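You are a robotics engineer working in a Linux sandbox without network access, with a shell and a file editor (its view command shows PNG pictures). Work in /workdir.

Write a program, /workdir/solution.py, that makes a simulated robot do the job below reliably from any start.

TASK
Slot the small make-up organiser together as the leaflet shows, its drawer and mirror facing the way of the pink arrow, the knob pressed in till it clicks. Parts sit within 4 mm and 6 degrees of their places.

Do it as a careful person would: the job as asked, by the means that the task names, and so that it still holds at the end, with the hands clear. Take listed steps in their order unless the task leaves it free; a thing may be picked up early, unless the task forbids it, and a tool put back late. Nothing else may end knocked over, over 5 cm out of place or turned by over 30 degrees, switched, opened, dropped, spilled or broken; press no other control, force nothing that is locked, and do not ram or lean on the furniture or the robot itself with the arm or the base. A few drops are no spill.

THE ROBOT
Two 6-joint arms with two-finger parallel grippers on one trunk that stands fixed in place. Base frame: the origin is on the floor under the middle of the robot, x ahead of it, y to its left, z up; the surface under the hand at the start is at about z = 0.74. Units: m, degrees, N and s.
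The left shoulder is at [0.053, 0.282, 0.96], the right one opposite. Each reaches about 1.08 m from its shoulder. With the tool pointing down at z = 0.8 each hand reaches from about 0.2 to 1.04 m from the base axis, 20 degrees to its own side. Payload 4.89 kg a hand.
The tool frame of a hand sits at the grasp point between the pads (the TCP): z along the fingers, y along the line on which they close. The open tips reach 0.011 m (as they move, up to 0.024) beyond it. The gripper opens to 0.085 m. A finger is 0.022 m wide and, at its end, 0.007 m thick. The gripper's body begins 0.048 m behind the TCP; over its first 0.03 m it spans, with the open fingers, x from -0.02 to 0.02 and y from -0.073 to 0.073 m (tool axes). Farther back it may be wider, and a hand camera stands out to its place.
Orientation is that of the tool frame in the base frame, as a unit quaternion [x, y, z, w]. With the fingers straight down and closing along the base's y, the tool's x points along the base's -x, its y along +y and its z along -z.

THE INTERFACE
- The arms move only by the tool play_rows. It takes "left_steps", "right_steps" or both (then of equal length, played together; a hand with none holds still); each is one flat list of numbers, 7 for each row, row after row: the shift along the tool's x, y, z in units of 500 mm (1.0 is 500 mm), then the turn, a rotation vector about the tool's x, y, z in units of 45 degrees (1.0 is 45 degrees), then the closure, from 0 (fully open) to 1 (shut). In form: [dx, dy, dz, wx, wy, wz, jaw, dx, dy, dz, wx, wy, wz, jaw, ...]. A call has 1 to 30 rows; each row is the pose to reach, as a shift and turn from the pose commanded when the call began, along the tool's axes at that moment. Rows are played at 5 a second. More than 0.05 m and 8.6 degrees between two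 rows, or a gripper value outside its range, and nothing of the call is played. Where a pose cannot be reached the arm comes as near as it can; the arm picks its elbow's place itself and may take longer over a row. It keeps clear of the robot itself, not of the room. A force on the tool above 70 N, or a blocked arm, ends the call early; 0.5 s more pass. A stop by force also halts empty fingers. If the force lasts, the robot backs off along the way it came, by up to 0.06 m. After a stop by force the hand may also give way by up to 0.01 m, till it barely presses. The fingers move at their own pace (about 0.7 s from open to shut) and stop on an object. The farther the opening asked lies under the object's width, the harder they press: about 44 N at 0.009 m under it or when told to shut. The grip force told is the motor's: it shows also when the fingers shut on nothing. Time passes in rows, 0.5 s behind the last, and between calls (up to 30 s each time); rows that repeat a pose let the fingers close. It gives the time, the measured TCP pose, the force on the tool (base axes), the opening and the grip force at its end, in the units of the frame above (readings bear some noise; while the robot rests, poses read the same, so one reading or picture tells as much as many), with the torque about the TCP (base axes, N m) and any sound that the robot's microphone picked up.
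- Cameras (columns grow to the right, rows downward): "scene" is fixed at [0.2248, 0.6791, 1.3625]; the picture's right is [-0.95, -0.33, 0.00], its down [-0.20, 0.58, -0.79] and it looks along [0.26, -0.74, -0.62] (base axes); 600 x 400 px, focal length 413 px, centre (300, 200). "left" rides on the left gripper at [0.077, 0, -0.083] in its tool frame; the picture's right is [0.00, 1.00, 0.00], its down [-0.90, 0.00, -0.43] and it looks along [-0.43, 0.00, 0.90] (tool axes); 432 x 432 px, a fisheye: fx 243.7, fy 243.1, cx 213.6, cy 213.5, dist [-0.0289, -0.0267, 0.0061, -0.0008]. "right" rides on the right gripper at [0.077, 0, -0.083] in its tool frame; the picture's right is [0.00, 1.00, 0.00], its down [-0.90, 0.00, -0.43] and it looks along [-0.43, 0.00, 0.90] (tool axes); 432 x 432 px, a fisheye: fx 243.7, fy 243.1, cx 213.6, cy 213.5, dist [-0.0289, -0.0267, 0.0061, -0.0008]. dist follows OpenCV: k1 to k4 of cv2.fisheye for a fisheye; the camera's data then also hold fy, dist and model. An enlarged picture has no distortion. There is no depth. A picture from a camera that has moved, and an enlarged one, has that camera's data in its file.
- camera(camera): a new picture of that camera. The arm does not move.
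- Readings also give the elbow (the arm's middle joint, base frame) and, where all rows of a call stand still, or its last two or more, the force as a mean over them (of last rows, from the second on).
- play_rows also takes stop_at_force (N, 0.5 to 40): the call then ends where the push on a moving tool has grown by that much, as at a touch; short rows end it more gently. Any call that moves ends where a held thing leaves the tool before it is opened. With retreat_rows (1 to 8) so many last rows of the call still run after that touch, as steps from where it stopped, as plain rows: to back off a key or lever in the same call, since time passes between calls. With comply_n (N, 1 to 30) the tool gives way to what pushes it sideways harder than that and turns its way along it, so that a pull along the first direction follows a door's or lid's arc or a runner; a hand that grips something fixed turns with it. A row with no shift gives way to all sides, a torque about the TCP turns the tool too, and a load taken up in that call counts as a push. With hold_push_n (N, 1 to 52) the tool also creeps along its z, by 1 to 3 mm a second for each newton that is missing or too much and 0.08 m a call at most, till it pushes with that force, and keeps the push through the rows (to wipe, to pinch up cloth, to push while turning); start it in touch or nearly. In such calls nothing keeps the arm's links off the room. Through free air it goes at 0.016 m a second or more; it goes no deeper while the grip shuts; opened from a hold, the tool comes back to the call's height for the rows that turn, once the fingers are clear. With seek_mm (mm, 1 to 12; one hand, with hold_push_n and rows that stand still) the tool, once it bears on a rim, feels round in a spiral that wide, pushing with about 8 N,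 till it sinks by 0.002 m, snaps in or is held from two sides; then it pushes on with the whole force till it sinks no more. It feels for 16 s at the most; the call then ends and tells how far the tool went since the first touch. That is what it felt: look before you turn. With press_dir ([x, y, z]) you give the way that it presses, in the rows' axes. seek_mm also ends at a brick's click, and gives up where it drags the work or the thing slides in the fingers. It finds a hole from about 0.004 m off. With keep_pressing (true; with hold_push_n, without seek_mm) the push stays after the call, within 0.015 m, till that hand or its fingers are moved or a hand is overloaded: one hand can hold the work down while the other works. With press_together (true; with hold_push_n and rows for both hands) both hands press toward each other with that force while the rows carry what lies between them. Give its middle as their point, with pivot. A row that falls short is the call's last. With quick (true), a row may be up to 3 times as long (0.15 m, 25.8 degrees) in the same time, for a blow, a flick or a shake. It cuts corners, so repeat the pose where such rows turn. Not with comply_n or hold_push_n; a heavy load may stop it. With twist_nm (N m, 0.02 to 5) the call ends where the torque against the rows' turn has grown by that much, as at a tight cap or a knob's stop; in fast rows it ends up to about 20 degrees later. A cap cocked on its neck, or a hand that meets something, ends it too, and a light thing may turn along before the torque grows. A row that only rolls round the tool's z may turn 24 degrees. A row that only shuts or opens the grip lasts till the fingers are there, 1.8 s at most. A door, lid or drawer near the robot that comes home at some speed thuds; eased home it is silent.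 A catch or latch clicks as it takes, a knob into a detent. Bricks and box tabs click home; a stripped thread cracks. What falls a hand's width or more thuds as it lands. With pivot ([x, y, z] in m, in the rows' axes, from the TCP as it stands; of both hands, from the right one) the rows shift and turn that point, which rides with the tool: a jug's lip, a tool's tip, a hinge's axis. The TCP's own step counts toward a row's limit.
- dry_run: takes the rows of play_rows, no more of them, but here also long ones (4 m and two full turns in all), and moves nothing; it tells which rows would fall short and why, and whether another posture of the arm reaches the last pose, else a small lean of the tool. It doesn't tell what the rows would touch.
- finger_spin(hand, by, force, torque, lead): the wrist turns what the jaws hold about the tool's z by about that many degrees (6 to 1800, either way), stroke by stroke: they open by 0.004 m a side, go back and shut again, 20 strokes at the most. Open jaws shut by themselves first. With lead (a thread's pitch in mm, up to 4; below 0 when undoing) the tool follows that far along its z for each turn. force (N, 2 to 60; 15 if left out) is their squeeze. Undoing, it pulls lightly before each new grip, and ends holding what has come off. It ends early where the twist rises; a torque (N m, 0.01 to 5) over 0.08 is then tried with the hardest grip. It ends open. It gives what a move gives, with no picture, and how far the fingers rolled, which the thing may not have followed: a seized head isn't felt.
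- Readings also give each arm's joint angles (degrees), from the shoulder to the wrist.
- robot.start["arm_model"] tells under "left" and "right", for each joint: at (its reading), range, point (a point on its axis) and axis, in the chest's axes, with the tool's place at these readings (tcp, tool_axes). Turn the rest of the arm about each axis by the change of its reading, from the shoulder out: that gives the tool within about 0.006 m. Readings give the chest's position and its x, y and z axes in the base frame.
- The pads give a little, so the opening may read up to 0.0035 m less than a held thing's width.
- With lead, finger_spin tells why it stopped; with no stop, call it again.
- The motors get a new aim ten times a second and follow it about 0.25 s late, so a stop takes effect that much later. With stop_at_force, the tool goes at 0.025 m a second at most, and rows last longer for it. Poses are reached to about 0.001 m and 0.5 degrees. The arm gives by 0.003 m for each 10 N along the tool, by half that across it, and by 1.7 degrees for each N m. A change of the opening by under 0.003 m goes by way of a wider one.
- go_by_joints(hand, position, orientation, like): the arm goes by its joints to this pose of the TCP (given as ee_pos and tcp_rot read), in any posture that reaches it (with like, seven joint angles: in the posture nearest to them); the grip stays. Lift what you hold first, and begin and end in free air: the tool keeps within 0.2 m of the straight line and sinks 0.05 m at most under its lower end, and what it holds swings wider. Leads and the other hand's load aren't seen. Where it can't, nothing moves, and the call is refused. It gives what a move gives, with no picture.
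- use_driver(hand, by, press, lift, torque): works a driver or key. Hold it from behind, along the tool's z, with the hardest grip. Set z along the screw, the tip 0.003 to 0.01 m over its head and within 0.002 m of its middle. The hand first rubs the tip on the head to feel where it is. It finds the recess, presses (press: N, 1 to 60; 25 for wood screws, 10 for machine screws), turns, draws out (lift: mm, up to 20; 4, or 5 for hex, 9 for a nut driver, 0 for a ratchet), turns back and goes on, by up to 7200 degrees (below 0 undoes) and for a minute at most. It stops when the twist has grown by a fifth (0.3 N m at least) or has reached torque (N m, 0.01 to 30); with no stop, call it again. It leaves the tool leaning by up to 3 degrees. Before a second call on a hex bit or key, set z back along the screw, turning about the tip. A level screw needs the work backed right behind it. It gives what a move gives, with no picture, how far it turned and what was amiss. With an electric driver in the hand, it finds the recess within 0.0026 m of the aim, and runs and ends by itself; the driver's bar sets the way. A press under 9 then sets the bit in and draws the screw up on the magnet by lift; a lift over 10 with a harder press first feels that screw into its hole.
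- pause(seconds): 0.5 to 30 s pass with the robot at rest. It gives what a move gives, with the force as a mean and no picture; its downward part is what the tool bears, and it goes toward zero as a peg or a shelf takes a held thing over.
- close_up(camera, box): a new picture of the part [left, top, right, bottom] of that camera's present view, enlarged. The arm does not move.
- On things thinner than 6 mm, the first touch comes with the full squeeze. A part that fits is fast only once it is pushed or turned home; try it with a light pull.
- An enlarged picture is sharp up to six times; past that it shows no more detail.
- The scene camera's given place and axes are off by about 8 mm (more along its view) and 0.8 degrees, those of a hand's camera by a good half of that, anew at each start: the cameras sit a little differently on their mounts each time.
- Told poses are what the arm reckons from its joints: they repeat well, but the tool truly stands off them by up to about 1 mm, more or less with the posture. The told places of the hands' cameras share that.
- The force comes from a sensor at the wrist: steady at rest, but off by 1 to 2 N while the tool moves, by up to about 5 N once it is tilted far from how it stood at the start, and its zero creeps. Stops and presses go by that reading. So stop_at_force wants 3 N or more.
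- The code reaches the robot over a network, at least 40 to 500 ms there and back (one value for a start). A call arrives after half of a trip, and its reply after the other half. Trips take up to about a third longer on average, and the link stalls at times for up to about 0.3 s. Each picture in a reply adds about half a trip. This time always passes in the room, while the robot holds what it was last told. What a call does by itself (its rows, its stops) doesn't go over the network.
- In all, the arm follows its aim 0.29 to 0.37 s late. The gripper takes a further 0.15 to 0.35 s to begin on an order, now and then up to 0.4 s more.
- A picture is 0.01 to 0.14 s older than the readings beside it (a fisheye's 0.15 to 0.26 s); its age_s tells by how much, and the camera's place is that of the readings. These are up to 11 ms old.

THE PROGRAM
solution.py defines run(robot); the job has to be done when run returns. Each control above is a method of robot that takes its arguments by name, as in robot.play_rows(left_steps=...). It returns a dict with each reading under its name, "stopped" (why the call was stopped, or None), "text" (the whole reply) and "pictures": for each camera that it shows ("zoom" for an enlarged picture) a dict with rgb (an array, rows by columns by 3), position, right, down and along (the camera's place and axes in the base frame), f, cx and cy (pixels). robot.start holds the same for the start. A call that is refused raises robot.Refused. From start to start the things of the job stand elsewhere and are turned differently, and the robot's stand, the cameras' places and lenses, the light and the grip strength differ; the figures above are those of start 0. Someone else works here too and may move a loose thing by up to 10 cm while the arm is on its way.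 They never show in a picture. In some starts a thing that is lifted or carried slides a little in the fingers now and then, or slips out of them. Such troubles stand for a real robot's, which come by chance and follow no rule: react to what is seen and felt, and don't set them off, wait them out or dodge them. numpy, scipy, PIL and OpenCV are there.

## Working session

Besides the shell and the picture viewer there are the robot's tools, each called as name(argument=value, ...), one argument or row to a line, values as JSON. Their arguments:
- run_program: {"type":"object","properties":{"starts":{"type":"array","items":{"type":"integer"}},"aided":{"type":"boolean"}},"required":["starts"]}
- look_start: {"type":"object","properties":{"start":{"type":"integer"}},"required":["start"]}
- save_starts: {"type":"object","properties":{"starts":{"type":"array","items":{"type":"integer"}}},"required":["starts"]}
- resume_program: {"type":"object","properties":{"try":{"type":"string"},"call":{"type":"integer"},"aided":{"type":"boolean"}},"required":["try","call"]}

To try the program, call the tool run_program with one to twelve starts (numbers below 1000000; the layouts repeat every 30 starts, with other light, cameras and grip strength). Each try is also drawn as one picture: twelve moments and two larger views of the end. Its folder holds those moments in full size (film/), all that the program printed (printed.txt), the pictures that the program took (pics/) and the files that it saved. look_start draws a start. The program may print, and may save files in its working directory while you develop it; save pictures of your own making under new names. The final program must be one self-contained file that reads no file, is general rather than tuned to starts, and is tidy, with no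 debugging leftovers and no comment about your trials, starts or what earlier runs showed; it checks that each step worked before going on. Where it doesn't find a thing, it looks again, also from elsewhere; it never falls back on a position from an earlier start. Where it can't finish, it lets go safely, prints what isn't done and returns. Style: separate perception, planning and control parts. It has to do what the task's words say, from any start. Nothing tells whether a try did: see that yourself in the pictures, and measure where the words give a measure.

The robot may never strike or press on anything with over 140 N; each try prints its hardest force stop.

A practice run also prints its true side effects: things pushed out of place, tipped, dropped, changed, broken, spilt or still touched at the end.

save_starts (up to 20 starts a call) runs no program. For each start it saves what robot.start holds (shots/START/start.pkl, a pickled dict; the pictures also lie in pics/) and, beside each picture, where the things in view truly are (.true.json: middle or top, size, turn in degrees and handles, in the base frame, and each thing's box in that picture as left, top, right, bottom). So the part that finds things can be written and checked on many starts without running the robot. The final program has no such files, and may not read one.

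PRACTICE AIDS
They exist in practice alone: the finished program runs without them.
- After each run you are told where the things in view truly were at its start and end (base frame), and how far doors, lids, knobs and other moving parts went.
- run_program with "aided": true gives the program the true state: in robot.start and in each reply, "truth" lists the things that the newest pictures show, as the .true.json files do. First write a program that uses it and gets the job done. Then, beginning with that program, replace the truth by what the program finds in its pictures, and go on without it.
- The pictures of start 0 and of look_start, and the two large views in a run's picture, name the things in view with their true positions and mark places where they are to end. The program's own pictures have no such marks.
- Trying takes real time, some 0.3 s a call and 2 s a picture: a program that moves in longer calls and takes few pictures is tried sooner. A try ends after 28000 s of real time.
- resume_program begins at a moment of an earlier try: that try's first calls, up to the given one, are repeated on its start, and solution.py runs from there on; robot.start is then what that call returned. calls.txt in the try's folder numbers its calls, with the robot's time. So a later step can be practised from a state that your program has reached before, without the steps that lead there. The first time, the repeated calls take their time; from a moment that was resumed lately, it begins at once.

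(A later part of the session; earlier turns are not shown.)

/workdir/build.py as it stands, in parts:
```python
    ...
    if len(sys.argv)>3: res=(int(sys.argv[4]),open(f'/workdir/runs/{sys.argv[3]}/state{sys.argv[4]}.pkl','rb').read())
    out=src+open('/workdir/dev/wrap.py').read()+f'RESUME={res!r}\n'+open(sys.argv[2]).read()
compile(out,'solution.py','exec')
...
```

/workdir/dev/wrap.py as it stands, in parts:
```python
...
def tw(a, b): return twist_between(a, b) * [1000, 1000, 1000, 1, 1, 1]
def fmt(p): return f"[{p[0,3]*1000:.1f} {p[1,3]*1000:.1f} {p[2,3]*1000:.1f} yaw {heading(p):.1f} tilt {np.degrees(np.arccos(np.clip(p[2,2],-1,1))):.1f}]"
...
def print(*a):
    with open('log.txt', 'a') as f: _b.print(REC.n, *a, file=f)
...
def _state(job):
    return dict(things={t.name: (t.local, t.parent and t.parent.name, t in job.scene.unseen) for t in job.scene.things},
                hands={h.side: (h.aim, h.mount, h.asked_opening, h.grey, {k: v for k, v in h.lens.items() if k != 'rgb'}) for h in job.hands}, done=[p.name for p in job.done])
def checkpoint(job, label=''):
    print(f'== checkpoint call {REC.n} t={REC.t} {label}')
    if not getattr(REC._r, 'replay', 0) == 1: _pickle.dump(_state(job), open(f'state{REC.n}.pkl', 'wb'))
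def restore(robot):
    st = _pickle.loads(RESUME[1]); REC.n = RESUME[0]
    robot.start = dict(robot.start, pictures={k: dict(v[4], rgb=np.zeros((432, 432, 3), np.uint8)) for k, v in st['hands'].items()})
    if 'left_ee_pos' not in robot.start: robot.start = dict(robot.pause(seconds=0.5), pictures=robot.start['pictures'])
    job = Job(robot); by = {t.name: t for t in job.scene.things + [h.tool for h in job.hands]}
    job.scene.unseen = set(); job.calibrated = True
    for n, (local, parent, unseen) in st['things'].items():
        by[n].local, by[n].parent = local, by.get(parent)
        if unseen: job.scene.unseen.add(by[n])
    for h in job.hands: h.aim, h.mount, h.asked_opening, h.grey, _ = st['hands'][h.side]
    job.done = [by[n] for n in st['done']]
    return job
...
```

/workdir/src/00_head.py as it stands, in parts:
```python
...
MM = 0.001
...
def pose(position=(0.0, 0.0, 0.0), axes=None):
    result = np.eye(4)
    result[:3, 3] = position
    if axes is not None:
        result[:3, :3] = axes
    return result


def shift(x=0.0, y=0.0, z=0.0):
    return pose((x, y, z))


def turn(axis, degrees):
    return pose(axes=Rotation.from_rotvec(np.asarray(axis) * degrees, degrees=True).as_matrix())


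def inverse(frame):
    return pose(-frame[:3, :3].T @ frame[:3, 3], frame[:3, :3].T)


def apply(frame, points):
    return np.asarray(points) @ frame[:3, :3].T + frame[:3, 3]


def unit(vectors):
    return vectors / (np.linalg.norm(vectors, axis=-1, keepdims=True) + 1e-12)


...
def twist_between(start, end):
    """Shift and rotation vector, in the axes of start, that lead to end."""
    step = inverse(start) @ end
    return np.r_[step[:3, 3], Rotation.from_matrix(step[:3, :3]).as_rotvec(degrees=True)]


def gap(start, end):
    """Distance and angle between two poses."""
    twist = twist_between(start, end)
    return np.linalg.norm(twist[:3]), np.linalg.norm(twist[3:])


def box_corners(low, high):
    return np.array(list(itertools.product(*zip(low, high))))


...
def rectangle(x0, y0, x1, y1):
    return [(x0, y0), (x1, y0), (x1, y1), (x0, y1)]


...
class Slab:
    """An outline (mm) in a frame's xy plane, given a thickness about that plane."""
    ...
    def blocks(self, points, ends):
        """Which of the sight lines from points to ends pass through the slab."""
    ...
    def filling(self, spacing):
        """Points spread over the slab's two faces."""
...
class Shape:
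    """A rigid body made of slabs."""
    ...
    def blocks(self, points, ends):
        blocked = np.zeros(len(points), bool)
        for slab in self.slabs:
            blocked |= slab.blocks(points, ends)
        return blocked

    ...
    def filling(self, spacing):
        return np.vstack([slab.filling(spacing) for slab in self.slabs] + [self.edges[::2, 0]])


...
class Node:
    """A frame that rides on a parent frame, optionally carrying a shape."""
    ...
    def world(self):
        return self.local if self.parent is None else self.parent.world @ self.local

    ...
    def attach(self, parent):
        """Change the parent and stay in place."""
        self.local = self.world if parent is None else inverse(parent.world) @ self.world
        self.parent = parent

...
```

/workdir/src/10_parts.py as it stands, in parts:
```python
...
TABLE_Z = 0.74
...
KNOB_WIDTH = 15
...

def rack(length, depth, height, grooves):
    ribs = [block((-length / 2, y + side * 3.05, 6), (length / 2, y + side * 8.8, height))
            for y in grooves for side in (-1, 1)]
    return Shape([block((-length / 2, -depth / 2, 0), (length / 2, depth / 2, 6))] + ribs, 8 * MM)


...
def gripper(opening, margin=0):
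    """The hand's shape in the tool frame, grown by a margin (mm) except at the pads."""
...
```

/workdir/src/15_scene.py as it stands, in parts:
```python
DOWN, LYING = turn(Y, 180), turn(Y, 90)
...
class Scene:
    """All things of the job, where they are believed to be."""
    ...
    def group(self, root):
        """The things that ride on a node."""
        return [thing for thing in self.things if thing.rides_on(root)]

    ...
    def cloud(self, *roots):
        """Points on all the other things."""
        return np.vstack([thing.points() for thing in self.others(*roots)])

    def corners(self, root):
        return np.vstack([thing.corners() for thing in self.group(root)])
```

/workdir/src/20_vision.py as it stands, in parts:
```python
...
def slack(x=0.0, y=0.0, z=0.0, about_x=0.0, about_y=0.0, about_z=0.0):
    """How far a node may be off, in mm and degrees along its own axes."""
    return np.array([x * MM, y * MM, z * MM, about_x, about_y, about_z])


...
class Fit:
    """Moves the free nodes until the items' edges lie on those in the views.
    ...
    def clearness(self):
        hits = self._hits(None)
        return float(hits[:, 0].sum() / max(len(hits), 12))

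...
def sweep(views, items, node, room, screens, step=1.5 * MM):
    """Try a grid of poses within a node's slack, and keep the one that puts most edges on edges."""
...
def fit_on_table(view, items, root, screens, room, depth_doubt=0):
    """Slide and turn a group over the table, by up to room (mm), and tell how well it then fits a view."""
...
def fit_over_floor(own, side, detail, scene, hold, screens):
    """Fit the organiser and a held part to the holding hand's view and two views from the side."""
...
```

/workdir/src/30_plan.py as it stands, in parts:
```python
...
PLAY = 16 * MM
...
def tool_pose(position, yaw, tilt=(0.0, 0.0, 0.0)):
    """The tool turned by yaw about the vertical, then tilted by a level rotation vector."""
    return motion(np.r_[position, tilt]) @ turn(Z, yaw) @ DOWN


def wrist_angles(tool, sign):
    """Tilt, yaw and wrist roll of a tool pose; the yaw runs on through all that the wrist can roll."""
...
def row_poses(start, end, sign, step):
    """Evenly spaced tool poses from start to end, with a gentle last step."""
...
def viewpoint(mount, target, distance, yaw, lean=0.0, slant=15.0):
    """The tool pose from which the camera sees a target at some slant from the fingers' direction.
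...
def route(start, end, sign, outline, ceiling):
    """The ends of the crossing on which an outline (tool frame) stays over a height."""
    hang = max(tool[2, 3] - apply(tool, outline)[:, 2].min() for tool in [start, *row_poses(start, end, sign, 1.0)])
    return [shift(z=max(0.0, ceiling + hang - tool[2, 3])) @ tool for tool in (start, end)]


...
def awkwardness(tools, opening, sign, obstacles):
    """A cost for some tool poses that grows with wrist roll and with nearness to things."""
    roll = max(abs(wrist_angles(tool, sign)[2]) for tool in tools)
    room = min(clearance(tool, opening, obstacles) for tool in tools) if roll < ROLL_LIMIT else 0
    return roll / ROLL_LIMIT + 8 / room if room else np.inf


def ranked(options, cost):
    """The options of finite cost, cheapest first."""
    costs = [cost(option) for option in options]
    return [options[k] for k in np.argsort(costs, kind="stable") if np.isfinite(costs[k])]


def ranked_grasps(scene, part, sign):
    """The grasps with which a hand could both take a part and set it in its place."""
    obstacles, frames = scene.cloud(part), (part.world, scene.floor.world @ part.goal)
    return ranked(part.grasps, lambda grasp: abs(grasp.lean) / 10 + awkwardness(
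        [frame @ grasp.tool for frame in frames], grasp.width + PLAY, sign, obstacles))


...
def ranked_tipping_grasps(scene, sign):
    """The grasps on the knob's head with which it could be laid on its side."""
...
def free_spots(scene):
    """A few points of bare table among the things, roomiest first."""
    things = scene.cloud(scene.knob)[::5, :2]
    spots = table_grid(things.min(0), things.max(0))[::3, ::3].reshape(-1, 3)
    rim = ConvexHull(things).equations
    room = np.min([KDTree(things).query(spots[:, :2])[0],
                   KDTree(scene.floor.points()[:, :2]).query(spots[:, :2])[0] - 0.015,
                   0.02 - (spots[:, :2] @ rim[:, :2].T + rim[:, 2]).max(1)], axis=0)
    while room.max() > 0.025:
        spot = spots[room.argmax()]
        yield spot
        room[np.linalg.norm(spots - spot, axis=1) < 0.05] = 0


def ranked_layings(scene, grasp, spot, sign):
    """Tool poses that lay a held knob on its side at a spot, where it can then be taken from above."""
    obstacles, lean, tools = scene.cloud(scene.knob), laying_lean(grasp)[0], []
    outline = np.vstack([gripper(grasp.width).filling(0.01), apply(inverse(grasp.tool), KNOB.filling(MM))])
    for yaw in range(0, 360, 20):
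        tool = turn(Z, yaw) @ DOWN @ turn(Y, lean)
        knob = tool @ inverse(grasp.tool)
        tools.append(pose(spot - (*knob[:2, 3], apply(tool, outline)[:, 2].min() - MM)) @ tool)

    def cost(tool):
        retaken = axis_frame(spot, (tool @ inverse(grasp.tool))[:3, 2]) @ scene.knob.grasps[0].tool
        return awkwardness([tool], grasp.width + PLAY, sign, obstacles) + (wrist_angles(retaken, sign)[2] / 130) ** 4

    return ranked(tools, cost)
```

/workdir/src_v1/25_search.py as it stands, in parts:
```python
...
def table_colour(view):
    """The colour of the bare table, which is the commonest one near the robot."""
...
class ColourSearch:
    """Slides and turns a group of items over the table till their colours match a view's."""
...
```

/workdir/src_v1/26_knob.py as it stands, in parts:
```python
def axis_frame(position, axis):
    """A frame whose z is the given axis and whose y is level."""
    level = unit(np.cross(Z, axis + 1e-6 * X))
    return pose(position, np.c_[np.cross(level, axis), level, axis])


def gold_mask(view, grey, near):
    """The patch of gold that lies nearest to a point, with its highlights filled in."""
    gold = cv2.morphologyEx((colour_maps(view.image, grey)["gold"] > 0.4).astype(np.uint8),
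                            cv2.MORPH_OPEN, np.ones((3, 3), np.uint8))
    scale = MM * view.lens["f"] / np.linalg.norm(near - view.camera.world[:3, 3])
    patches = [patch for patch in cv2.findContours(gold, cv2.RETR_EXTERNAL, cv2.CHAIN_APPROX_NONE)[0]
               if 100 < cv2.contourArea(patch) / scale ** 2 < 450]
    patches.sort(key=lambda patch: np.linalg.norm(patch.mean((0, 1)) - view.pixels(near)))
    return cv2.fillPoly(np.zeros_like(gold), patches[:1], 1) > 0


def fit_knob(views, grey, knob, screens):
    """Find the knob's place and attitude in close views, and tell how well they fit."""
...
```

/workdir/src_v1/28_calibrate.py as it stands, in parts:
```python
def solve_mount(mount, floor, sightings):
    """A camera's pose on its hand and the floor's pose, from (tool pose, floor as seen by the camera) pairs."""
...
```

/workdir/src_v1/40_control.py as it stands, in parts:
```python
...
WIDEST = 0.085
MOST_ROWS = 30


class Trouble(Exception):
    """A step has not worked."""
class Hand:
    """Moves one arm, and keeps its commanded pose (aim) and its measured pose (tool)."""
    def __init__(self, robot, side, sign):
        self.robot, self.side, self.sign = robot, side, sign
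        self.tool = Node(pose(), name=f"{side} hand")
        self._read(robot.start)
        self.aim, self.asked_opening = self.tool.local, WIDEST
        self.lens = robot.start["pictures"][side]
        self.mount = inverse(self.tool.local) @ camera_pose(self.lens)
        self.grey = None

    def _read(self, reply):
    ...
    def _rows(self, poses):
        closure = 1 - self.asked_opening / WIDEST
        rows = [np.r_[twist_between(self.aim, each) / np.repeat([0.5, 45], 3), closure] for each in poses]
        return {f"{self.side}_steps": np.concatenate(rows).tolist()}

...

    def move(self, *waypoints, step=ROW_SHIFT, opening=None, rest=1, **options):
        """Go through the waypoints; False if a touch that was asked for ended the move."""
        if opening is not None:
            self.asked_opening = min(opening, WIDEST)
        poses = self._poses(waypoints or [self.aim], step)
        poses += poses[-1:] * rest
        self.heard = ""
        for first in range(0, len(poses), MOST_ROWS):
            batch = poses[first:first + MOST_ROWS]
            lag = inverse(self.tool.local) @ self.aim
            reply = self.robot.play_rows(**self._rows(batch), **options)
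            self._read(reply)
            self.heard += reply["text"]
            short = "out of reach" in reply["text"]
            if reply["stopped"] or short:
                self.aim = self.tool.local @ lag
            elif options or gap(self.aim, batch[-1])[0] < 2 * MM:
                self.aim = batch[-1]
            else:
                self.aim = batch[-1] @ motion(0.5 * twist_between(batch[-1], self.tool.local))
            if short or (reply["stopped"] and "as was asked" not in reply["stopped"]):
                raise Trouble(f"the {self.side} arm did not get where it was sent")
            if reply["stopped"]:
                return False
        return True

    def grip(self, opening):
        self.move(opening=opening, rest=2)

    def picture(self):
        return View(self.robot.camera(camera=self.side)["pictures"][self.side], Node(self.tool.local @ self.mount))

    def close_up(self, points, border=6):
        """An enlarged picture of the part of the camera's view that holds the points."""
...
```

```bash
cd /workdir && python3 - <<'EOF'
p='src/10_parts.py';s=open(p).read()
s=s.replace('''

def rack(''','''BACKDROP = Shape([Slab(rectangle(0, -300, 340, 300), 2, turn(Y, -56))], 10 * MM)


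def rack(''',1)
open(p,'w').write(s)
p='src/15_scene.py';s=open(p).read()
s=s.replace('''        """Points on all the other things."""
        return np.vstack([thing.points() for thing in self.others(*roots)])
''','''        """Points on all the other things, and on the slope behind the long rack that the leaflet fills."""
        rear = self.racks[2].corners()
        leaflet = BACKDROP.filling(0.015) + (rear[:, 0].max() + 0.01, rear[:, 1].mean(), TABLE_Z)
        return np.vstack([thing.points() for thing in self.others(*roots)] + [leaflet])
''')
open(p,'w').write(s)
p='src/30_plan.py';s=open(p).read()
s=s.replace("things = scene.cloud(scene.knob)[::5, :2]","things = np.vstack([thing.points() for thing in scene.others(scene.knob)])[::5, :2]")
s+='''

def knob_viewpoints(scene, mount, sign):
    """Tool poses all round the knob, those first from which nothing hides it."""
    knob = scene.knob

    def cost(tool):
        points = knob.points(8 * MM) + 5 * MM * Z
        eyes, hidden = np.tile((tool @ mount)[:3, 3], (len(points), 1)), False
        for thing in scene.others(knob):
            hidden |= thing.shape.blocks(apply(inverse(thing.world), points), apply(inverse(thing.world), eyes))
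        return 10 * np.mean(hidden) + (wrist_angles(tool, sign)[2] / 150) ** 6 - tool[0, 3]

    return ranked([viewpoint(mount, knob.world[:3, 3], 0.34, yaw, 0, 32) for yaw in range(0, 360, 30)], cost)
'''
open(p,'w').write(s)
p='src/40_control.py';s=open(p).read()
s=s.replace('''        self.grey = None
''','''        self.grey, self.load, self.heard = None, None, ""
''')
s=s.replace('''    def move(self,''','''    def reaches(self, *waypoints):
        legs = [row_poses(start, end, self.sign, 1.0) for start, end in zip([self.aim, *waypoints], waypoints)]
        try:
            reply = self.robot.dry_run(**self._rows([each for leg in legs for each in leg[::-10][::-1]]))
        except self.robot.Refused:
            return False
        if "fall short" in reply["text"]: print("   dry", [fmt(w @ DOWN) for w in waypoints if w[2, 3] < .9], reply["text"][:150])  #D
        return "fall short" not in reply["text"]

    def move(self,''')
s=s.replace('''    def grip(self''','''    def feel(self, target, step=5 * MM):
        """Go gently to a pose; False if the hand or its load touches something on the way."""
        return self.move(target, step=step, stop_at_force=TOUCH)

    def grip(self''')
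s=s.replace("MOST_ROWS = 30\n","MOST_ROWS = 30\nTOUCH = 5\n")
s+='''

class Rig:
    """Both hands, and their ways over the things on the table."""

    def __init__(self, robot, scene):
        self.scene = scene
        self.left, self.right = self.hands = Hand(robot, "left", 1), Hand(robot, "right", -1)

    def other(self, hand):
        return self.right if hand is self.left else self.left

    def nearest_first(self, thing):
        return self.hands if thing.world[1, 3] > self.scene.floor.world[1, 3] / 2 else self.hands[::-1]

    def crossing(self, hand, target):
        """The two poses between which a hand passes over everything on its way to a target."""
        load = self.scene.group(hand.tool)
        outline = [apply(inverse(hand.tool.world), thing.corners()) for thing in load]
        ceiling = max(thing.corners()[:, 2].max() for thing in self.scene.things if thing not in load) + 0.015
        return route(hand.aim, target, hand.sign, np.vstack([gripper(0).filling(0.01), *outline]), ceiling)

    def rise(self, hand):
        above = self.crossing(hand, hand.aim)[0]
        if gap(hand.aim, above)[0] > MM:
            hand.move(above, step=0.02, rest=0)

    def travel(self, hand, target):
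        up, over = self.crossing(hand, target)
        if hand.load is None and hand.asked_opening < WIDEST:
            self.rise(hand)
        hand.move(up, over, opening=None if hand.load else WIDEST)
        if gap(over, target)[0] > MM and not hand.feel(target):
            raise Trouble(f"the {hand.side} hand met something on its way down")

    def can_visit(self, hand, *targets):
        """Whether a hand could come down on each of these poses in turn."""
        stops = [(self.crossing(hand, target)[1], target) for target in targets]
        return hand.reaches(*[each for above, target in stops for each in (above, target, above)][:-1])

    def go_to_any(self, hand, targets):
        """Take a hand to the first of some poses that it reaches; False if there is none."""
        for target in targets:
            if np.less(gap(hand.aim, target), (0.02, 3)).all():
                return True
            if self.can_visit(hand, target):
                self.travel(hand, target)
                return True
        return False

    def stand_by(self, hand):
        """Take a hand to its post beside the work, from where it watches the floor."""
        middle = apply(self.scene.floor.world, 0.05 * Z)
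        self.go_to_any(hand, [viewpoint(hand.mount, middle, 0.52, -yaw * hand.sign, 27, 27) for yaw in (125, 105, 85)])
'''
open(p,'w').write(s)

p='src/26_knob.py';s=open(p).read()
s=s.replace('''def gold_mask(''','''def gold_specks(view, grey, scene):
    """Poses at which a view shows a speck of gold that belongs to no other thing."""
    others = scene.others(scene.knob)
    spread = np.vstack([thing.corners() for thing in others])[:, :2]
    search = ColourSearch(view, grey, scene.knob, [scene.knob],
                          [thing for thing in others if thing.colour in ("wood", "gold")])
    guess = pose((*view.camera.world[:2, 3], TABLE_Z + 12 * MM))
    places = search.places(guess, spread.min(0) - (0.05, 0.1), spread.max(0) + (0.02, 0.1))
    print("specks", [(round(score, 2), fmt(p)) for score, p in places])  #D
    return [found for score, found in places if score > 0.3]


def gold_mask(''')
open(p,'w').write(s)
EOF
cat > src/45_lookout.py <<'EOF'


# =============================================================================
# Control: taking the cameras to where they see the things
# =============================================================================

WORK_AREA = (0.2, -0.42), (0.78, 0.45)
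OUTLOOKS = (0.09, 0.2), (0.0, 0.16), (0.18, 0.28)
GOOD_FIT = 0.55


class Lookout:
    """Keeps the scene up to date."""

    def __init__(self, rig):
        self.rig, self.scene = rig, rig.scene
        self.depth_doubt = 5

    def screens(self):
        return self.scene.others() + [hand.tool for hand in self.rig.hands]

    def _fit(self, view, root, room):
        return fit_on_table(view, self.scene.group(root), root, self.screens(), room, self.depth_doubt)

    def lose(self, root):
        self.scene.unseen.update(self.scene.group(root))
        raise Trouble(f"the {root.name} is not where it was")

    def outlooks(self, hands):
        """Wide views of the table from one place after another, each with the hand that took it."""
        middle = np.array([0.46, 0.0]) if self.depth_doubt else self.scene.floor.world[:2, 3]
        for (ahead, aside), hand in itertools.product(OUTLOOKS, hands):
            target, other = tool_pose((*middle + (ahead, hand.sign * aside), 1.1), 0, 12 * Y), self.rig.other(hand)
            if np.linalg.norm((other.aim - target)[:2, 3]) < 0.3:
                self.rig.go_to_any(other, [shift(y=0.42 * other.sign) @ target])
            if self.rig.go_to_any(hand, [target]):
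                view = hand.picture()
                hand.grey = table_colour(view) if hand.grey is None else hand.grey
                yield hand, view

    def find(self, root, hands):
        """Search the table for a group of things."""
        items = self.scene.group(root)
        self.scene.unseen.update(items)
        for hand, view in self.outlooks(hands):
            before, finds = root.local, []
            guess = shift(*(view.camera.world - root.world)[:2, 3]) @ root.world
            search = ColourSearch(view, hand.grey, root, items, self.scene.others())
            for score, root.local in search.places(guess, *WORK_AREA):
                finds.append((score + self._fit(view, root, 8), score, root.local))
            _, score, root.local = max(finds, key=lambda found: found[0])
            agreement = self._fit(hand.close_up(self.scene.corners(root)), root, 10)
            print("search", hand.side, root.name, round(score, 2), round(agreement, 2), fmt(root.world), [round(f[0], 2) for f in finds])  #D
            if score > 0.3 and agreement > GOOD_FIT:
                self.scene.unseen.difference_update(items)
                return
            root.local = before
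        raise Trouble(f"the {root.name} is nowhere to be seen")

    def track(self, hand, root):
        """Look again at a group on the table."""
        before = root.local
        view = hand.close_up(self.scene.corners(root), 15)
        agreement = self._fit(view, root, 15)
        print("track", root.name, round(agreement, 2), tw(before, root.local)[[0, 1, 5]])  #D
        if agreement < GOOD_FIT:
            root.local = before
            self.lose(root)
        return view

    def calibrate(self, hand):
        """Find how the camera sits on the hand by viewing the floor with the wrist turned three ways."""
        floor, sightings = self.scene.floor, []
        self.rig.stand_by(self.rig.other(hand))
        for yaw in (70, -10, -90):
            self.rig.go_to_any(hand, [viewpoint(hand.mount, floor.world[:3, 3], 0.3, yaw * hand.sign, 0, slant)
                                      for slant in (15, 5)])
            view = hand.close_up(floor.corners(), 14)
            sweep([view], [floor], view.camera, slack(25, 25), [hand.tool], 4 * MM)
            Fit([view], [floor], {view.camera: slack(10, 10, 20, 0.1, 0.1, 0.5)}, [hand.tool], (10, 6, 3))
            fit = Fit([view], [floor], {view.camera: slack(10, 10, 20, 1, 1, 1)}, [hand.tool])
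            print("  cal", round(fit.agreement(), 2))  #D
            if fit.agreement() < GOOD_FIT:
                return False
            sightings.append((hand.tool.world, inverse(view.camera.world) @ floor.world))
        mount, found, miss = solve_mount(hand.mount, floor.world, sightings)
        if miss < 8:
            hand.mount, floor.local = mount, found
        return miss < 8

    def survey(self):
        """Calibrate both cameras and find everything but the knob."""
        scene, (left, right) = self.scene, self.rig.hands
        for hand in sorted(self.rig.hands, key=lambda each: each.sign * each.aim[1, 3]):
            self.rig.travel(hand, tool_pose((0.55, hand.sign * 0.2, 1.1), 0, 12 * Y))
        self.find(scene.floor, (right, left))
        for hands in ((right, left), (left, right)):
            for _ in range(3):
                if self.calibrate(hands[0]):
                    break
                self.find(scene.floor, hands)
            else:
                raise Trouble("the cameras could not be calibrated")
        self.depth_doubt = 0
        for root in (scene.racks[0], scene.cover):
            self.find(root, (left, right))
        for root in (*scene.racks[1:], scene.drawer, scene.holder):
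            self.find(root, (right, left))

    def inspect_knob(self):
        """View the knob from two sides to learn how it lies; False if it is not there."""
        knob, views, used = self.scene.knob, [], []
        hand, other = self.rig.nearest_first(knob)
        self.rig.stand_by(other)
        for tool in knob_viewpoints(self.scene, hand.mount, hand.sign):
            if len(used) < 2 and all(55 < gap(tool, each)[1] for each in used) and self.rig.go_to_any(hand, [tool]):
                used.append(tool)
                views.append(hand.close_up(knob.corners(), 25))
        found = bool(views) and fit_knob(views, hand.grey, knob, self.screens()) > 0.45
        (self.scene.unseen.discard if found else self.scene.unseen.add)(knob)
        return found

    def find_knob(self):
        knob = self.scene.knob
        if knob not in self.scene.unseen and self.inspect_knob():
            return
        for hand, view in self.outlooks(self.rig.hands[::-1]):
            for knob.local in gold_specks(view, hand.grey, self.scene)[:2]:
                if self.inspect_knob():
                    return
        raise Trouble("the knob is nowhere to be seen")

    def before_grasp(self, hand, part):
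        """Refine the place of a part under a hand."""
        if part is self.scene.knob:
            view, before = hand.close_up(part.corners(), 25), part.local
            stand = Node(pose(part.world[:3, 3]))
            part.attach(stand)
            fit = Fit([view], [part], {stand: slack(2, 2)}, self.screens())
            part.attach(None)
            print("knob track", round(fit.clearness(), 2), tw(before, part.local))  #D
            if fit.clearness() < 0.35:
                self.lose(part)
            return
        view = self.track(hand, part.parent or part)
        if part.parent:
            before = part.world  #D
            fit = Fit([view], [part], {part: slack(2, 0.5, 0, 1, 0, 0.5)}, self.screens())
            print("in rack", round(fit.agreement(), 2), round(fit.clearness(), 2), tw(before, part.world))  #D

    def between_fingers(self, hand, part):
        """Make sure that a part has not been moved away while the hand came down."""
        root = part.parent or part
        view = hand.close_up(self.scene.corners(root), 15)
        fit = Fit([view], self.scene.group(root), {view.camera: slack(0.5, 0.5, 0.5)}, self.screens(), (2, 1.2))
        print("between", round(fit.agreement(), 2), round(fit.clearness(), 2))  #D
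        if fit.agreement() < 0.0:
            self.lose(root)

    def measure(self, hand):
        """Refine the places of the organiser and of the part that a hand holds over it."""
        scene, part, other = self.scene, hand.load, self.rig.other(hand)
        seat = apply(scene.floor.world, part.goal[:3, 3] + box_corners((-0.07, -0.06, 0), (0.07, 0.06, 0)))
        own = hand.close_up(np.vstack([seat, part.corners()[::2]]))
        side, detail = other.close_up(scene.corners(scene.floor)), other.close_up(scene.corners(part), 14)
        detail.camera, hold = side.camera, Node(shift(z=0.012), hand.tool)
        before = scene.floor.local
        before_part = part.local  #D
        part.attach(hold)
        floor_agreement, part_agreement = fit_over_floor(own, side, detail, scene, hold, self.screens())
        part.attach(hand.tool)
        print("measure floor", tw(before, scene.floor.world)[[0, 1, 2, 5]], "part", tw(before_part, part.local), "miss", tw(scene.floor.world @ part.goal, part.world))  #D
        if floor_agreement < GOOD_FIT:
            scene.floor.local = before
            self.lose(scene.floor)
        return part_agreement
EOF
cat > src/50_job.py <<'EOF'


# =============================================================================
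# The job: the leaflet's steps, each one checked and tried again if need be
# =============================================================================

ATTEMPTS = 6
HOVER = 12 * MM
KNOB_PUSH = 25


class Job:
    def __init__(self, robot):
        self.scene = Scene()
        self.rig = Rig(robot, self.scene)
        self.lookout = Lookout(self.rig)
        self.done = []

    def over_goal(self, part, height):
        """The tool pose that holds a part at a distance from its goal, along the way in."""
        return self.scene.floor.world @ part.goal @ shift(z=height) @ inverse(part.local)

    def miss(self, part):
        return twist_between(self.scene.floor.world @ part.goal, part.world)

    # ----- taking and letting go

    def choose_grasp(self, part):
        """A hand and a grasp with which a part can be taken and set in its place, if there are any."""
        goal = self.scene.floor.world @ part.goal
        for hand in self.rig.nearest_first(part):
            self.rig.stand_by(self.rig.other(hand))
            for grasp in ranked_grasps(self.scene, part, hand.sign):
                if self.rig.can_visit(hand, shift(-3 * MM) @ part.world @ grasp.tool, goal @ shift(z=HOVER) @ grasp.tool):
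                    return hand, grasp
        return None, None

    def take(self, hand, part, grasp):
        self.rig.travel(hand, shift(z=0.11) @ part.world @ grasp.tool)
        self.lookout.before_grasp(hand, part)
        tool = part.world @ grasp.tool
        hand.move(shift(z=0.1) @ tool, opening=grasp.width + PLAY, rest=3)
        if not hand.feel(tool) and gap(hand.tool.world, tool)[0] > 2 * MM:
            self.lookout.lose(part.parent or part)
        self.lookout.between_fingers(hand, part)
        hand.grip(0)
        print("grip", hand.side, grasp.lean, hand.opening, hand.force, tw(tool, hand.tool.world))  #D
        if abs(hand.opening - grasp.width) > 0.3 * grasp.width:
            hand.grip(grasp.width + PLAY)
            self.lookout.lose(part.parent or part)
        hand.load, part.parent, part.local = part, hand.tool, inverse(grasp.tool)
        hand.move(shift(z=0.04) @ hand.aim, step=0.01, rest=0)

    def let_go(self, hand, parent=None, play=10 * MM):
        hand.grip(hand.opening + play)
        if hand.load:
            hand.load.attach(parent)
        hand.load = None

    def leave(self, hand):
        hand.move(hand.aim @ shift(z=-0.035), step=0.012, rest=0)
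        self.rig.rise(hand)

    # ----- the parts that go in from above

    def slot_in(self, hand, part):
        self.rig.stand_by(self.rig.other(hand))
        self.rig.travel(hand, self.over_goal(part, part.entry + HOVER))
        touched = False
        for _ in range(2 * ATTEMPTS):
            self.lookout.measure(hand)
            miss = self.miss(part)
            aligned = np.linalg.norm(miss[:2]) < 2.5 * MM and np.linalg.norm(miss[3:]) < 2.5
            if touched and aligned and miss[2] < 3 * MM:
                self.let_go(hand, self.scene.floor)
                part.local = part.goal
                return self.leave(hand)
            height = miss[2] + 6 * MM * touched if aligned else max(miss[2], part.entry + HOVER)
            hand.move(shift(z=height - miss[2]) @ hand.aim, self.over_goal(part, height - 2 * MM), step=6 * MM)
            touched = aligned and not hand.feel(self.over_goal(part, -4 * MM), 3 * MM)
            print("down", tw(self.scene.floor.world @ part.goal, part.world), touched, hand.force)  #D
        raise Trouble(f"the {part.name} does not go in")

    # ----- the knob

    def choose_tipping(self):
        """A hand, a grasp and a last tool pose that lay the knob on its side in the open."""
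        scene = self.scene
        for hand in self.rig.nearest_first(scene.knob):
            self.rig.stand_by(self.rig.other(hand))
            grasps = (grasp for grasp in ranked_tipping_grasps(scene, hand.sign)
                      if self.rig.can_visit(hand, shift(-3 * MM) @ scene.knob.world @ grasp.tool))
            for grasp, spot in itertools.product(itertools.islice(grasps, 1), free_spots(scene)):
                for tool in ranked_layings(scene, grasp, spot, hand.sign):
                    if self.rig.can_visit(hand, tool, retaking(scene, tool @ inverse(grasp.tool))):
                        return hand, grasp, tool
        raise Trouble("the knob cannot be got at")

    def lay_knob_down(self):
        hand, grasp, tool = self.choose_tipping()
        print("lay", hand.side, fmt(self.scene.knob.world @ grasp.tool @ DOWN), "->", fmt(tool @ DOWN), fmt(tool @ inverse(grasp.tool)))  #D
        self.take(hand, self.scene.knob, grasp)
        self.rig.travel(hand, shift(z=HOVER) @ tool)
        hand.feel(tool, 2 * MM)
        self.let_go(hand, play=5 * MM)
        hand.move(rest=8)
        self.leave(hand)

    def steady(self, hand):
        """Hold the organiser by its back."""
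        back = self.scene.back
        grasps = ranked_grasps(self.scene, back, hand.sign)
        grasp = next((each for each in grasps if self.rig.can_visit(hand, back.world @ each.tool)), None)
        if grasp is None:
            raise Trouble("the back is out of reach")
        self.rig.travel(hand, shift(z=0.11) @ back.world @ grasp.tool)
        self.lookout.track(hand, self.scene.floor)
        hand.move(shift(z=0.1) @ back.world @ grasp.tool, opening=grasp.width + PLAY, rest=3)
        if not hand.feel(back.world @ grasp.tool):
            self.lookout.lose(self.scene.floor)
        hand.grip(0)
        print("steady", hand.opening, hand.force)  #D

    def press_in(self, hand, knob):
        other = self.rig.other(hand)
        self.rig.stand_by(other)
        self.rig.travel(hand, self.rig.crossing(hand, self.over_goal(knob, knob.entry + HOVER))[1])
        self.lookout.measure(hand)
        self.steady(other)
        self.rig.travel(hand, self.over_goal(knob, knob.entry + HOVER))

    # ----- the order of things

    def add(self, part):
        """Put one part in its place, starting afresh after any trouble."""
        scene = self.scene
        for attempt in range(ATTEMPTS):
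            try:
                hand = next((each for each in self.rig.hands if each.load is part), None)
                if scene.floor in scene.unseen:
                    self.lookout.find(scene.floor, sorted(self.rig.hands, key=lambda each: each is hand))
                hand = hand or self.fetch(part)
                (self.press_in if part is scene.knob else self.slot_in)(hand, part)
                return self.done.append(part)
            except Trouble as trouble:
                print(f"{part.name}: {trouble}")
                self.back_off()
        raise Trouble(f"the {part.name} could not be put in")

    def fetch(self, part):
        root = part.parent or part
        if part is self.scene.knob:
            self.lookout.find_knob()
        elif root in self.scene.unseen:
            self.lookout.find(root, self.rig.nearest_first(root))
        hand, grasp = self.choose_grasp(part)
        if hand is None:
            raise Trouble(f"the {part.name} cannot be got at")
        self.take(hand, part, grasp)
        return hand

    def back_off(self):
        for hand in self.rig.hands:
            if hand.load and hand.opening < 2 * MM:
                raise RuntimeError("slipped out")  #D
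            self.rig.rise(hand)
EOF
python3 - <<'EOF'
p='/workdir/src/30_plan.py';s=open(p).read()
s=s.replace('''def ranked_layings(''','''def retaking(scene, knob):
    """The tool pose that would take the knob from above, once it has settled from this pose."""
    axis = unit(knob[:3, 2] * (1, 1, 0))
    return axis_frame((*knob[:2, 3], TABLE_Z + KNOB_WIDTH / 2 * MM), axis) @ scene.knob.grasps[0].tool


def ranked_layings(''')
s=s.replace('''        retaken = axis_frame(spot, (tool @ inverse(grasp.tool))[:3, 2]) @ scene.knob.grasps[0].tool
        return awkwardness([tool], grasp.width + PLAY, sign, obstacles) + (wrist_angles(retaken, sign)[2] / 130) ** 4
''','''        later = retaking(scene, tool @ inverse(grasp.tool))
        return awkwardness([tool, later], grasp.width + PLAY, sign, obstacles) + 2 * max(0.0, tool[0, 2])
''')
open(p,'w').write(s)
p='/workdir/dev/wrap.py';s=open(p).read()
s=s.replace('job.hands','job.rig.hands').replace("job.calibrated = True","job.lookout.depth_doubt = 0")
s=s.replace("    job.done = [by","    for h in job.rig.hands: h.load = next((p for p in job.scene.parts if p.parent is h.tool), None)\n    job.done = [by")
open(p,'w').write(s)
EOF
cat > dev/e3.py <<'EOF'
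def main(robot, job):
    sc,L,R=job.scene,job.lookout,job.rig
    L.survey();L.find_knob();checkpoint(job,'survey')
    job.lay_knob_down();L.find_knob();checkpoint(job,'laid')
    robot.pause(seconds=10);L.find_knob()
    for h in R.hands:
        R.stand_by(R.other(h))
        for yaw in (0,):
            for y in (-.12,0,.12):
                print(h.side,yaw,y,[int("short" not in robot.dry_run(**h._rows([tool_pose((.5,y,1.0),yaw),tool_pose((x,y,.95),yaw),tool_pose((x,y,.79),yaw)]))['text']) for x in (.21,.24,.27,.30,.33)])
EOF
python3 - <<'EOF'
exec(open('/workdir/dev/lib.py').read())
sc=Scene();g=sc.knob.grasps[0]
print(sc.knob.goal.round(4));print((sc.knob.goal@g.tool).round(4));print((sc.knob.goal@sc.knob.grasps[1].tool).round(4)); print(axis_frame((0,0,0),X).round(2),LYING.round(2))
EOF
python3 build.py dev dev/e3.py
```

```text
[[ 0.    1.    0.    0.  ]
 [-0.    0.   -1.   -0.08]
 [-1.    0.    0.    0.02]
 [ 0.    0.    0.    1.  ]]
[[ 0.   -1.    0.    0.  ]
 [-1.   -0.   -0.   -0.08]
 [ 0.    0.   -1.    0.04]
 [ 0.    0.    0.    1.  ]]
[[ 0.   -1.   -0.    0.  ]
 [-0.98 -0.    0.21 -0.09]
 [-0.21  0.   -0.98  0.04]
 [ 0.    0.    0.    1.  ]]
[[ 0.  0.  1.  0.]
 [ 0.  1.  0.  0.]
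 [-1.  0.  0.  0.]
 [ 0.  0.  0.  1.]] [[ 0.  0.  1.  0.]
 [ 0.  1.  0.  0.]
 [-1.  0.  0.  0.]
 [ 0.  0.  0.  1.]]
1637 lines
```

run_program(
  starts=[0,20,9,27],
)

```text
start 0: the program ran to its end; ended at 151 s after 114 calls; force stops 0; side effects: none; picture: runs/012_start0/film.png
truly, at the start (base frame, m): white organiser floor middle [0.4, -0.022, 0.745], turned -94.0 degrees; low white side middle [0.446, 0.217, 0.789], turned -94.0 degrees; low white side middle [0.486, 0.214, 0.789], turned -94.0 degrees; tall white wall middle [0.526, 0.211, 0.82], turned -94.0 degrees; tall white wall middle [0.566, 0.208, 0.82], turned -94.0 degrees; pink pocket front middle [0.448, -0.229, 0.778], turned -91.0 degrees; lilac divider middle [0.524, -0.23, 0.789], turned -91.0 degrees; pink pocket front middle [0.486, -0.229, 0.778], turned -91.0 degrees; lilac divider middle [0.562, -0.23, 0.789], turned -91.0 degrees; long pink back middle [0.55, -0.011, 0.794], turned -79.0 degrees; small organiser drawer middle [0.31, -0.211, 0.762], turned -96.0 degrees; lilac drawer cover middle [0.291, 0.236, 0.752], turned -158.0 degrees; cat-ear mirror middle [0.41, -0.228, 0.779], turned -91.0 degrees; gold drawer knob middle [0.263, 0.011, 0.751], turned -94.0 degrees; leaflet middle [0.75, 0.048, 0.873], turned -99.0 degrees; wide panel rack middle [0.506, 0.213, 0.754], turned -94.0 degrees
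truly, at the end (base frame, m): white organiser floor middle [0.4, -0.022, 0.745], turned -94.0 degrees; low white side middle [0.446, 0.217, 0.789], turned -94.0 degrees; low white side middle [0.486, 0.214, 0.789], turned -94.0 degrees; tall white wall middle [0.526, 0.211, 0.82], turned -94.0 degrees; tall white wall middle [0.566, 0.208, 0.82], turned -94.0 degrees; pink pocket front middle [0.448, -0.229, 0.778], turned -91.0 degrees; lilac divider middle [0.524, -0.23, 0.789], turned -91.0 degrees; pink pocket front middle [0.486, -0.229, 0.778], turned -91.0 degrees; lilac divider middle [0.562, -0.23, 0.789], turned -91.0 degrees; long pink back middle [0.55, -0.011, 0.794], turned -79.0 degrees; small organiser drawer middle [0.31, -0.211, 0.762], turned -96.0 degrees; lilac drawer cover middle [0.291, 0.236, 0.752], turned -158.0 degrees; cat-ear mirror middle [0.41, -0.228, 0.779], turned -91.0 degrees; gold drawer knob middle [0.267, 0.106, 0.747], turned -30.0 degrees; narrow panel rack middle [0.486, -0.229, 0.754], turned -91.0 degrees; wide panel rack middle [0.506, 0.213, 0.754], turned -94.0 degrees

start 20: the program ran to its end; ended at 155 s after 122 calls; force stops 0; side effects: none; picture: runs/012_start20/film.png
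truly, at the start (base frame, m): white organiser floor middle [0.497, 0.027, 0.745], turned -88.0 degrees; low white side middle [0.523, 0.26, 0.789], turned -83.0 degrees; low white side middle [0.562, 0.265, 0.789], turned -83.0 degrees; tall white wall middle [0.602, 0.27, 0.82], turned -83.0 degrees; tall white wall middle [0.642, 0.275, 0.82], turned -83.0 degrees; pink pocket front middle [0.539, -0.162, 0.778], turned -86.0 degrees; lilac divider middle [0.615, -0.157, 0.789], turned -86.0 degrees; pink pocket front middle [0.577, -0.16, 0.778], turned -86.0 degrees; lilac divider middle [0.653, -0.155, 0.789], turned -86.0 degrees; long pink back middle [0.633, 0.04, 0.794], turned -94.0 degrees; small organiser drawer middle [0.382, -0.168, 0.762], turned -96.0 degrees; lilac drawer cover middle [0.421, 0.274, 0.752], turned -175.0 degrees; cat-ear mirror middle [0.501, -0.165, 0.779], turned -86.0 degrees; gold drawer knob middle [0.605, -0.063, 0.751], turned 165.0 degrees; wide panel rack middle [0.582, 0.268, 0.754], turned -83.0 degrees; narrow panel rack middle [0.577, -0.16, 0.754], turned -86.0 degrees
truly, at the end (base frame, m): white organiser floor middle [0.497, 0.027, 0.745], turned -88.0 degrees; low white side middle [0.523, 0.26, 0.789], turned -83.0 degrees; low white side middle [0.562, 0.265, 0.789], turned -83.0 degrees; tall white wall middle [0.602, 0.27, 0.82], turned -83.0 degrees; tall white wall middle [0.642, 0.275, 0.82], turned -83.0 degrees; pink pocket front middle [0.539, -0.162, 0.778], turned -86.0 degrees; lilac divider middle [0.615, -0.157, 0.789], turned -86.0 degrees; pink pocket front middle [0.577, -0.16, 0.778], turned -86.0 degrees; lilac divider middle [0.653, -0.155, 0.789], turned -86.0 degrees; long pink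 back middle [0.633, 0.04, 0.794], turned -94.0 degrees; small organiser drawer middle [0.382, -0.168, 0.762], turned -96.0 degrees; lilac drawer cover middle [0.421, 0.274, 0.752], turned -175.0 degrees; cat-ear mirror middle [0.501, -0.165, 0.779], turned -86.0 degrees; gold drawer knob middle [0.367, 0.054, 0.748], turned 170.0 degrees; wide panel rack middle [0.582, 0.268, 0.754], turned -83.0 degrees; narrow panel rack middle [0.577, -0.16, 0.754], turned -86.0 degrees

start 9: the program ran to its end; ended at 161 s after 116 calls; force stops 0; side effects: none; picture: runs/012_start9/film.png
truly, at the start (base frame, m): white organiser floor middle [0.413, -0.011, 0.745], turned -86.0 degrees; low white side middle [0.507, 0.233, 0.789], turned -97.0 degrees; low white side middle [0.547, 0.229, 0.789], turned -97.0 degrees; tall white wall middle [0.586, 0.224, 0.82], turned -97.0 degrees; tall white wall middle [0.626, 0.219, 0.82], turned -97.0 degrees; pink pocket front middle [0.439, -0.209, 0.778], turned -94.0 degrees; lilac divider middle [0.515, -0.214, 0.789], turned -94.0 degrees; pink pocket front middle [0.477, -0.212, 0.778], turned -94.0 degrees; lilac divider middle [0.553, -0.217, 0.789], turned -94.0 degrees; long pink back middle [0.571, -0.012, 0.794], turned -85.0 degrees; small organiser drawer middle [0.284, -0.225, 0.762], turned -83.0 degrees; lilac drawer cover middle [0.367, 0.197, 0.752], turned 87.0 degrees; cat-ear mirror middle [0.402, -0.206, 0.779], turned -94.0 degrees; gold drawer knob middle [0.322, -0.005, 0.752], turned -170.0 degrees; wide panel rack middle [0.567, 0.226, 0.754], turned -97.0 degrees; leaflet middle [0.768, -0.023, 0.873], turned -90.0 degrees
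truly, at the end (base frame, m): white organiser floor middle [0.413, -0.011, 0.745], turned -86.0 degrees; low white side middle [0.507, 0.233, 0.789], turned -97.0 degrees; low white side middle [0.547, 0.229, 0.789], turned -97.0 degrees; tall white wall middle [0.586, 0.224, 0.82], turned -97.0 degrees; tall white wall middle [0.626, 0.219, 0.82], turned -97.0 degrees; pink pocket front middle [0.439, -0.209, 0.778], turned -94.0 degrees; lilac divider middle [0.515, -0.214, 0.789], turned -94.0 degrees; pink pocket front middle [0.477, -0.212, 0.778], turned -94.0 degrees; lilac divider middle [0.553, -0.217, 0.789], turned -94.0 degrees; long pink back middle [0.571, -0.012, 0.794], turned -85.0 degrees; small organiser drawer middle [0.284, -0.225, 0.762], turned -83.0 degrees; lilac drawer cover middle [0.367, 0.197, 0.752], turned 87.0 degrees; cat-ear mirror middle [0.402, -0.206, 0.779], turned -94.0 degrees; gold drawer knob middle [0.258, -0.152, 0.748], turned -177.0 degrees; wide panel rack middle [0.567, 0.226, 0.754], turned -97.0 degrees; narrow panel rack middle [0.477, -0.212, 0.754], turned -94.0 degrees

start 27: the program ran to its end; ended at 174 s after 124 calls; force stops 0; side effects: none; picture: runs/012_start27/film.png
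truly, at the start (base frame, m): white organiser floor middle [0.406, 0.017, 0.745], turned -91.0 degrees; low white side middle [0.419, 0.232, 0.789], turned -94.0 degrees; low white side middle [0.459, 0.229, 0.789], turned -94.0 degrees; tall white wall middle [0.499, 0.226, 0.82], turned -94.0 degrees; tall white wall middle [0.539, 0.223, 0.82], turned -94.0 degrees; pink pocket front middle [0.456, -0.221, 0.778], turned -89.0 degrees; lilac divider middle [0.532, -0.22, 0.789], turned -89.0 degrees; pink pocket front middle [0.494, -0.221, 0.778], turned -89.0 degrees; lilac divider middle [0.57, -0.22, 0.789], turned -89.0 degrees; long pink back middle [0.564, -0.036, 0.794], turned -105.0 degrees; small organiser drawer middle [0.288, -0.213, 0.762], turned -88.0 degrees; lilac drawer cover middle [0.303, 0.226, 0.752], turned 174.0 degrees; cat-ear mirror middle [0.418, -0.222, 0.779], turned -89.0 degrees; gold drawer knob middle [0.368, 0.06, 0.757], turned -28.0 degrees; leaflet middle [0.743, 0.009, 0.873], turned -91.0 degrees; narrow panel rack middle [0.494, -0.221, 0.754], turned -89.0 degrees
truly, at the end (base frame, m): white organiser floor middle [0.406, 0.017, 0.745], turned -91.0 degrees; low white side middle [0.419, 0.232, 0.789], turned -94.0 degrees; low white side middle [0.459, 0.229, 0.789], turned -94.0 degrees; tall white wall middle [0.499, 0.226, 0.82], turned -94.0 degrees; tall white wall middle [0.539, 0.223, 0.82], turned -94.0 degrees; pink pocket front middle [0.456, -0.221, 0.778], turned -89.0 degrees; lilac divider middle [0.532, -0.22, 0.789], turned -89.0 degrees; pink pocket front middle [0.494, -0.221, 0.778], turned -89.0 degrees; lilac divider middle [0.57, -0.22, 0.789], turned -89.0 degrees; long pink back middle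 [0.564, -0.036, 0.794], turned -105.0 degrees; small organiser drawer middle [0.288, -0.213, 0.762], turned -88.0 degrees; lilac drawer cover middle [0.303, 0.226, 0.752], turned 174.0 degrees; cat-ear mirror middle [0.418, -0.222, 0.779], turned -89.0 degrees; gold drawer knob middle [0.272, 0.05, 0.747], turned 170.0 degrees; narrow panel rack middle [0.494, -0.221, 0.754], turned -89.0 degrees; wide panel rack middle [0.479, 0.227, 0.754], turned -94.0 degrees
```

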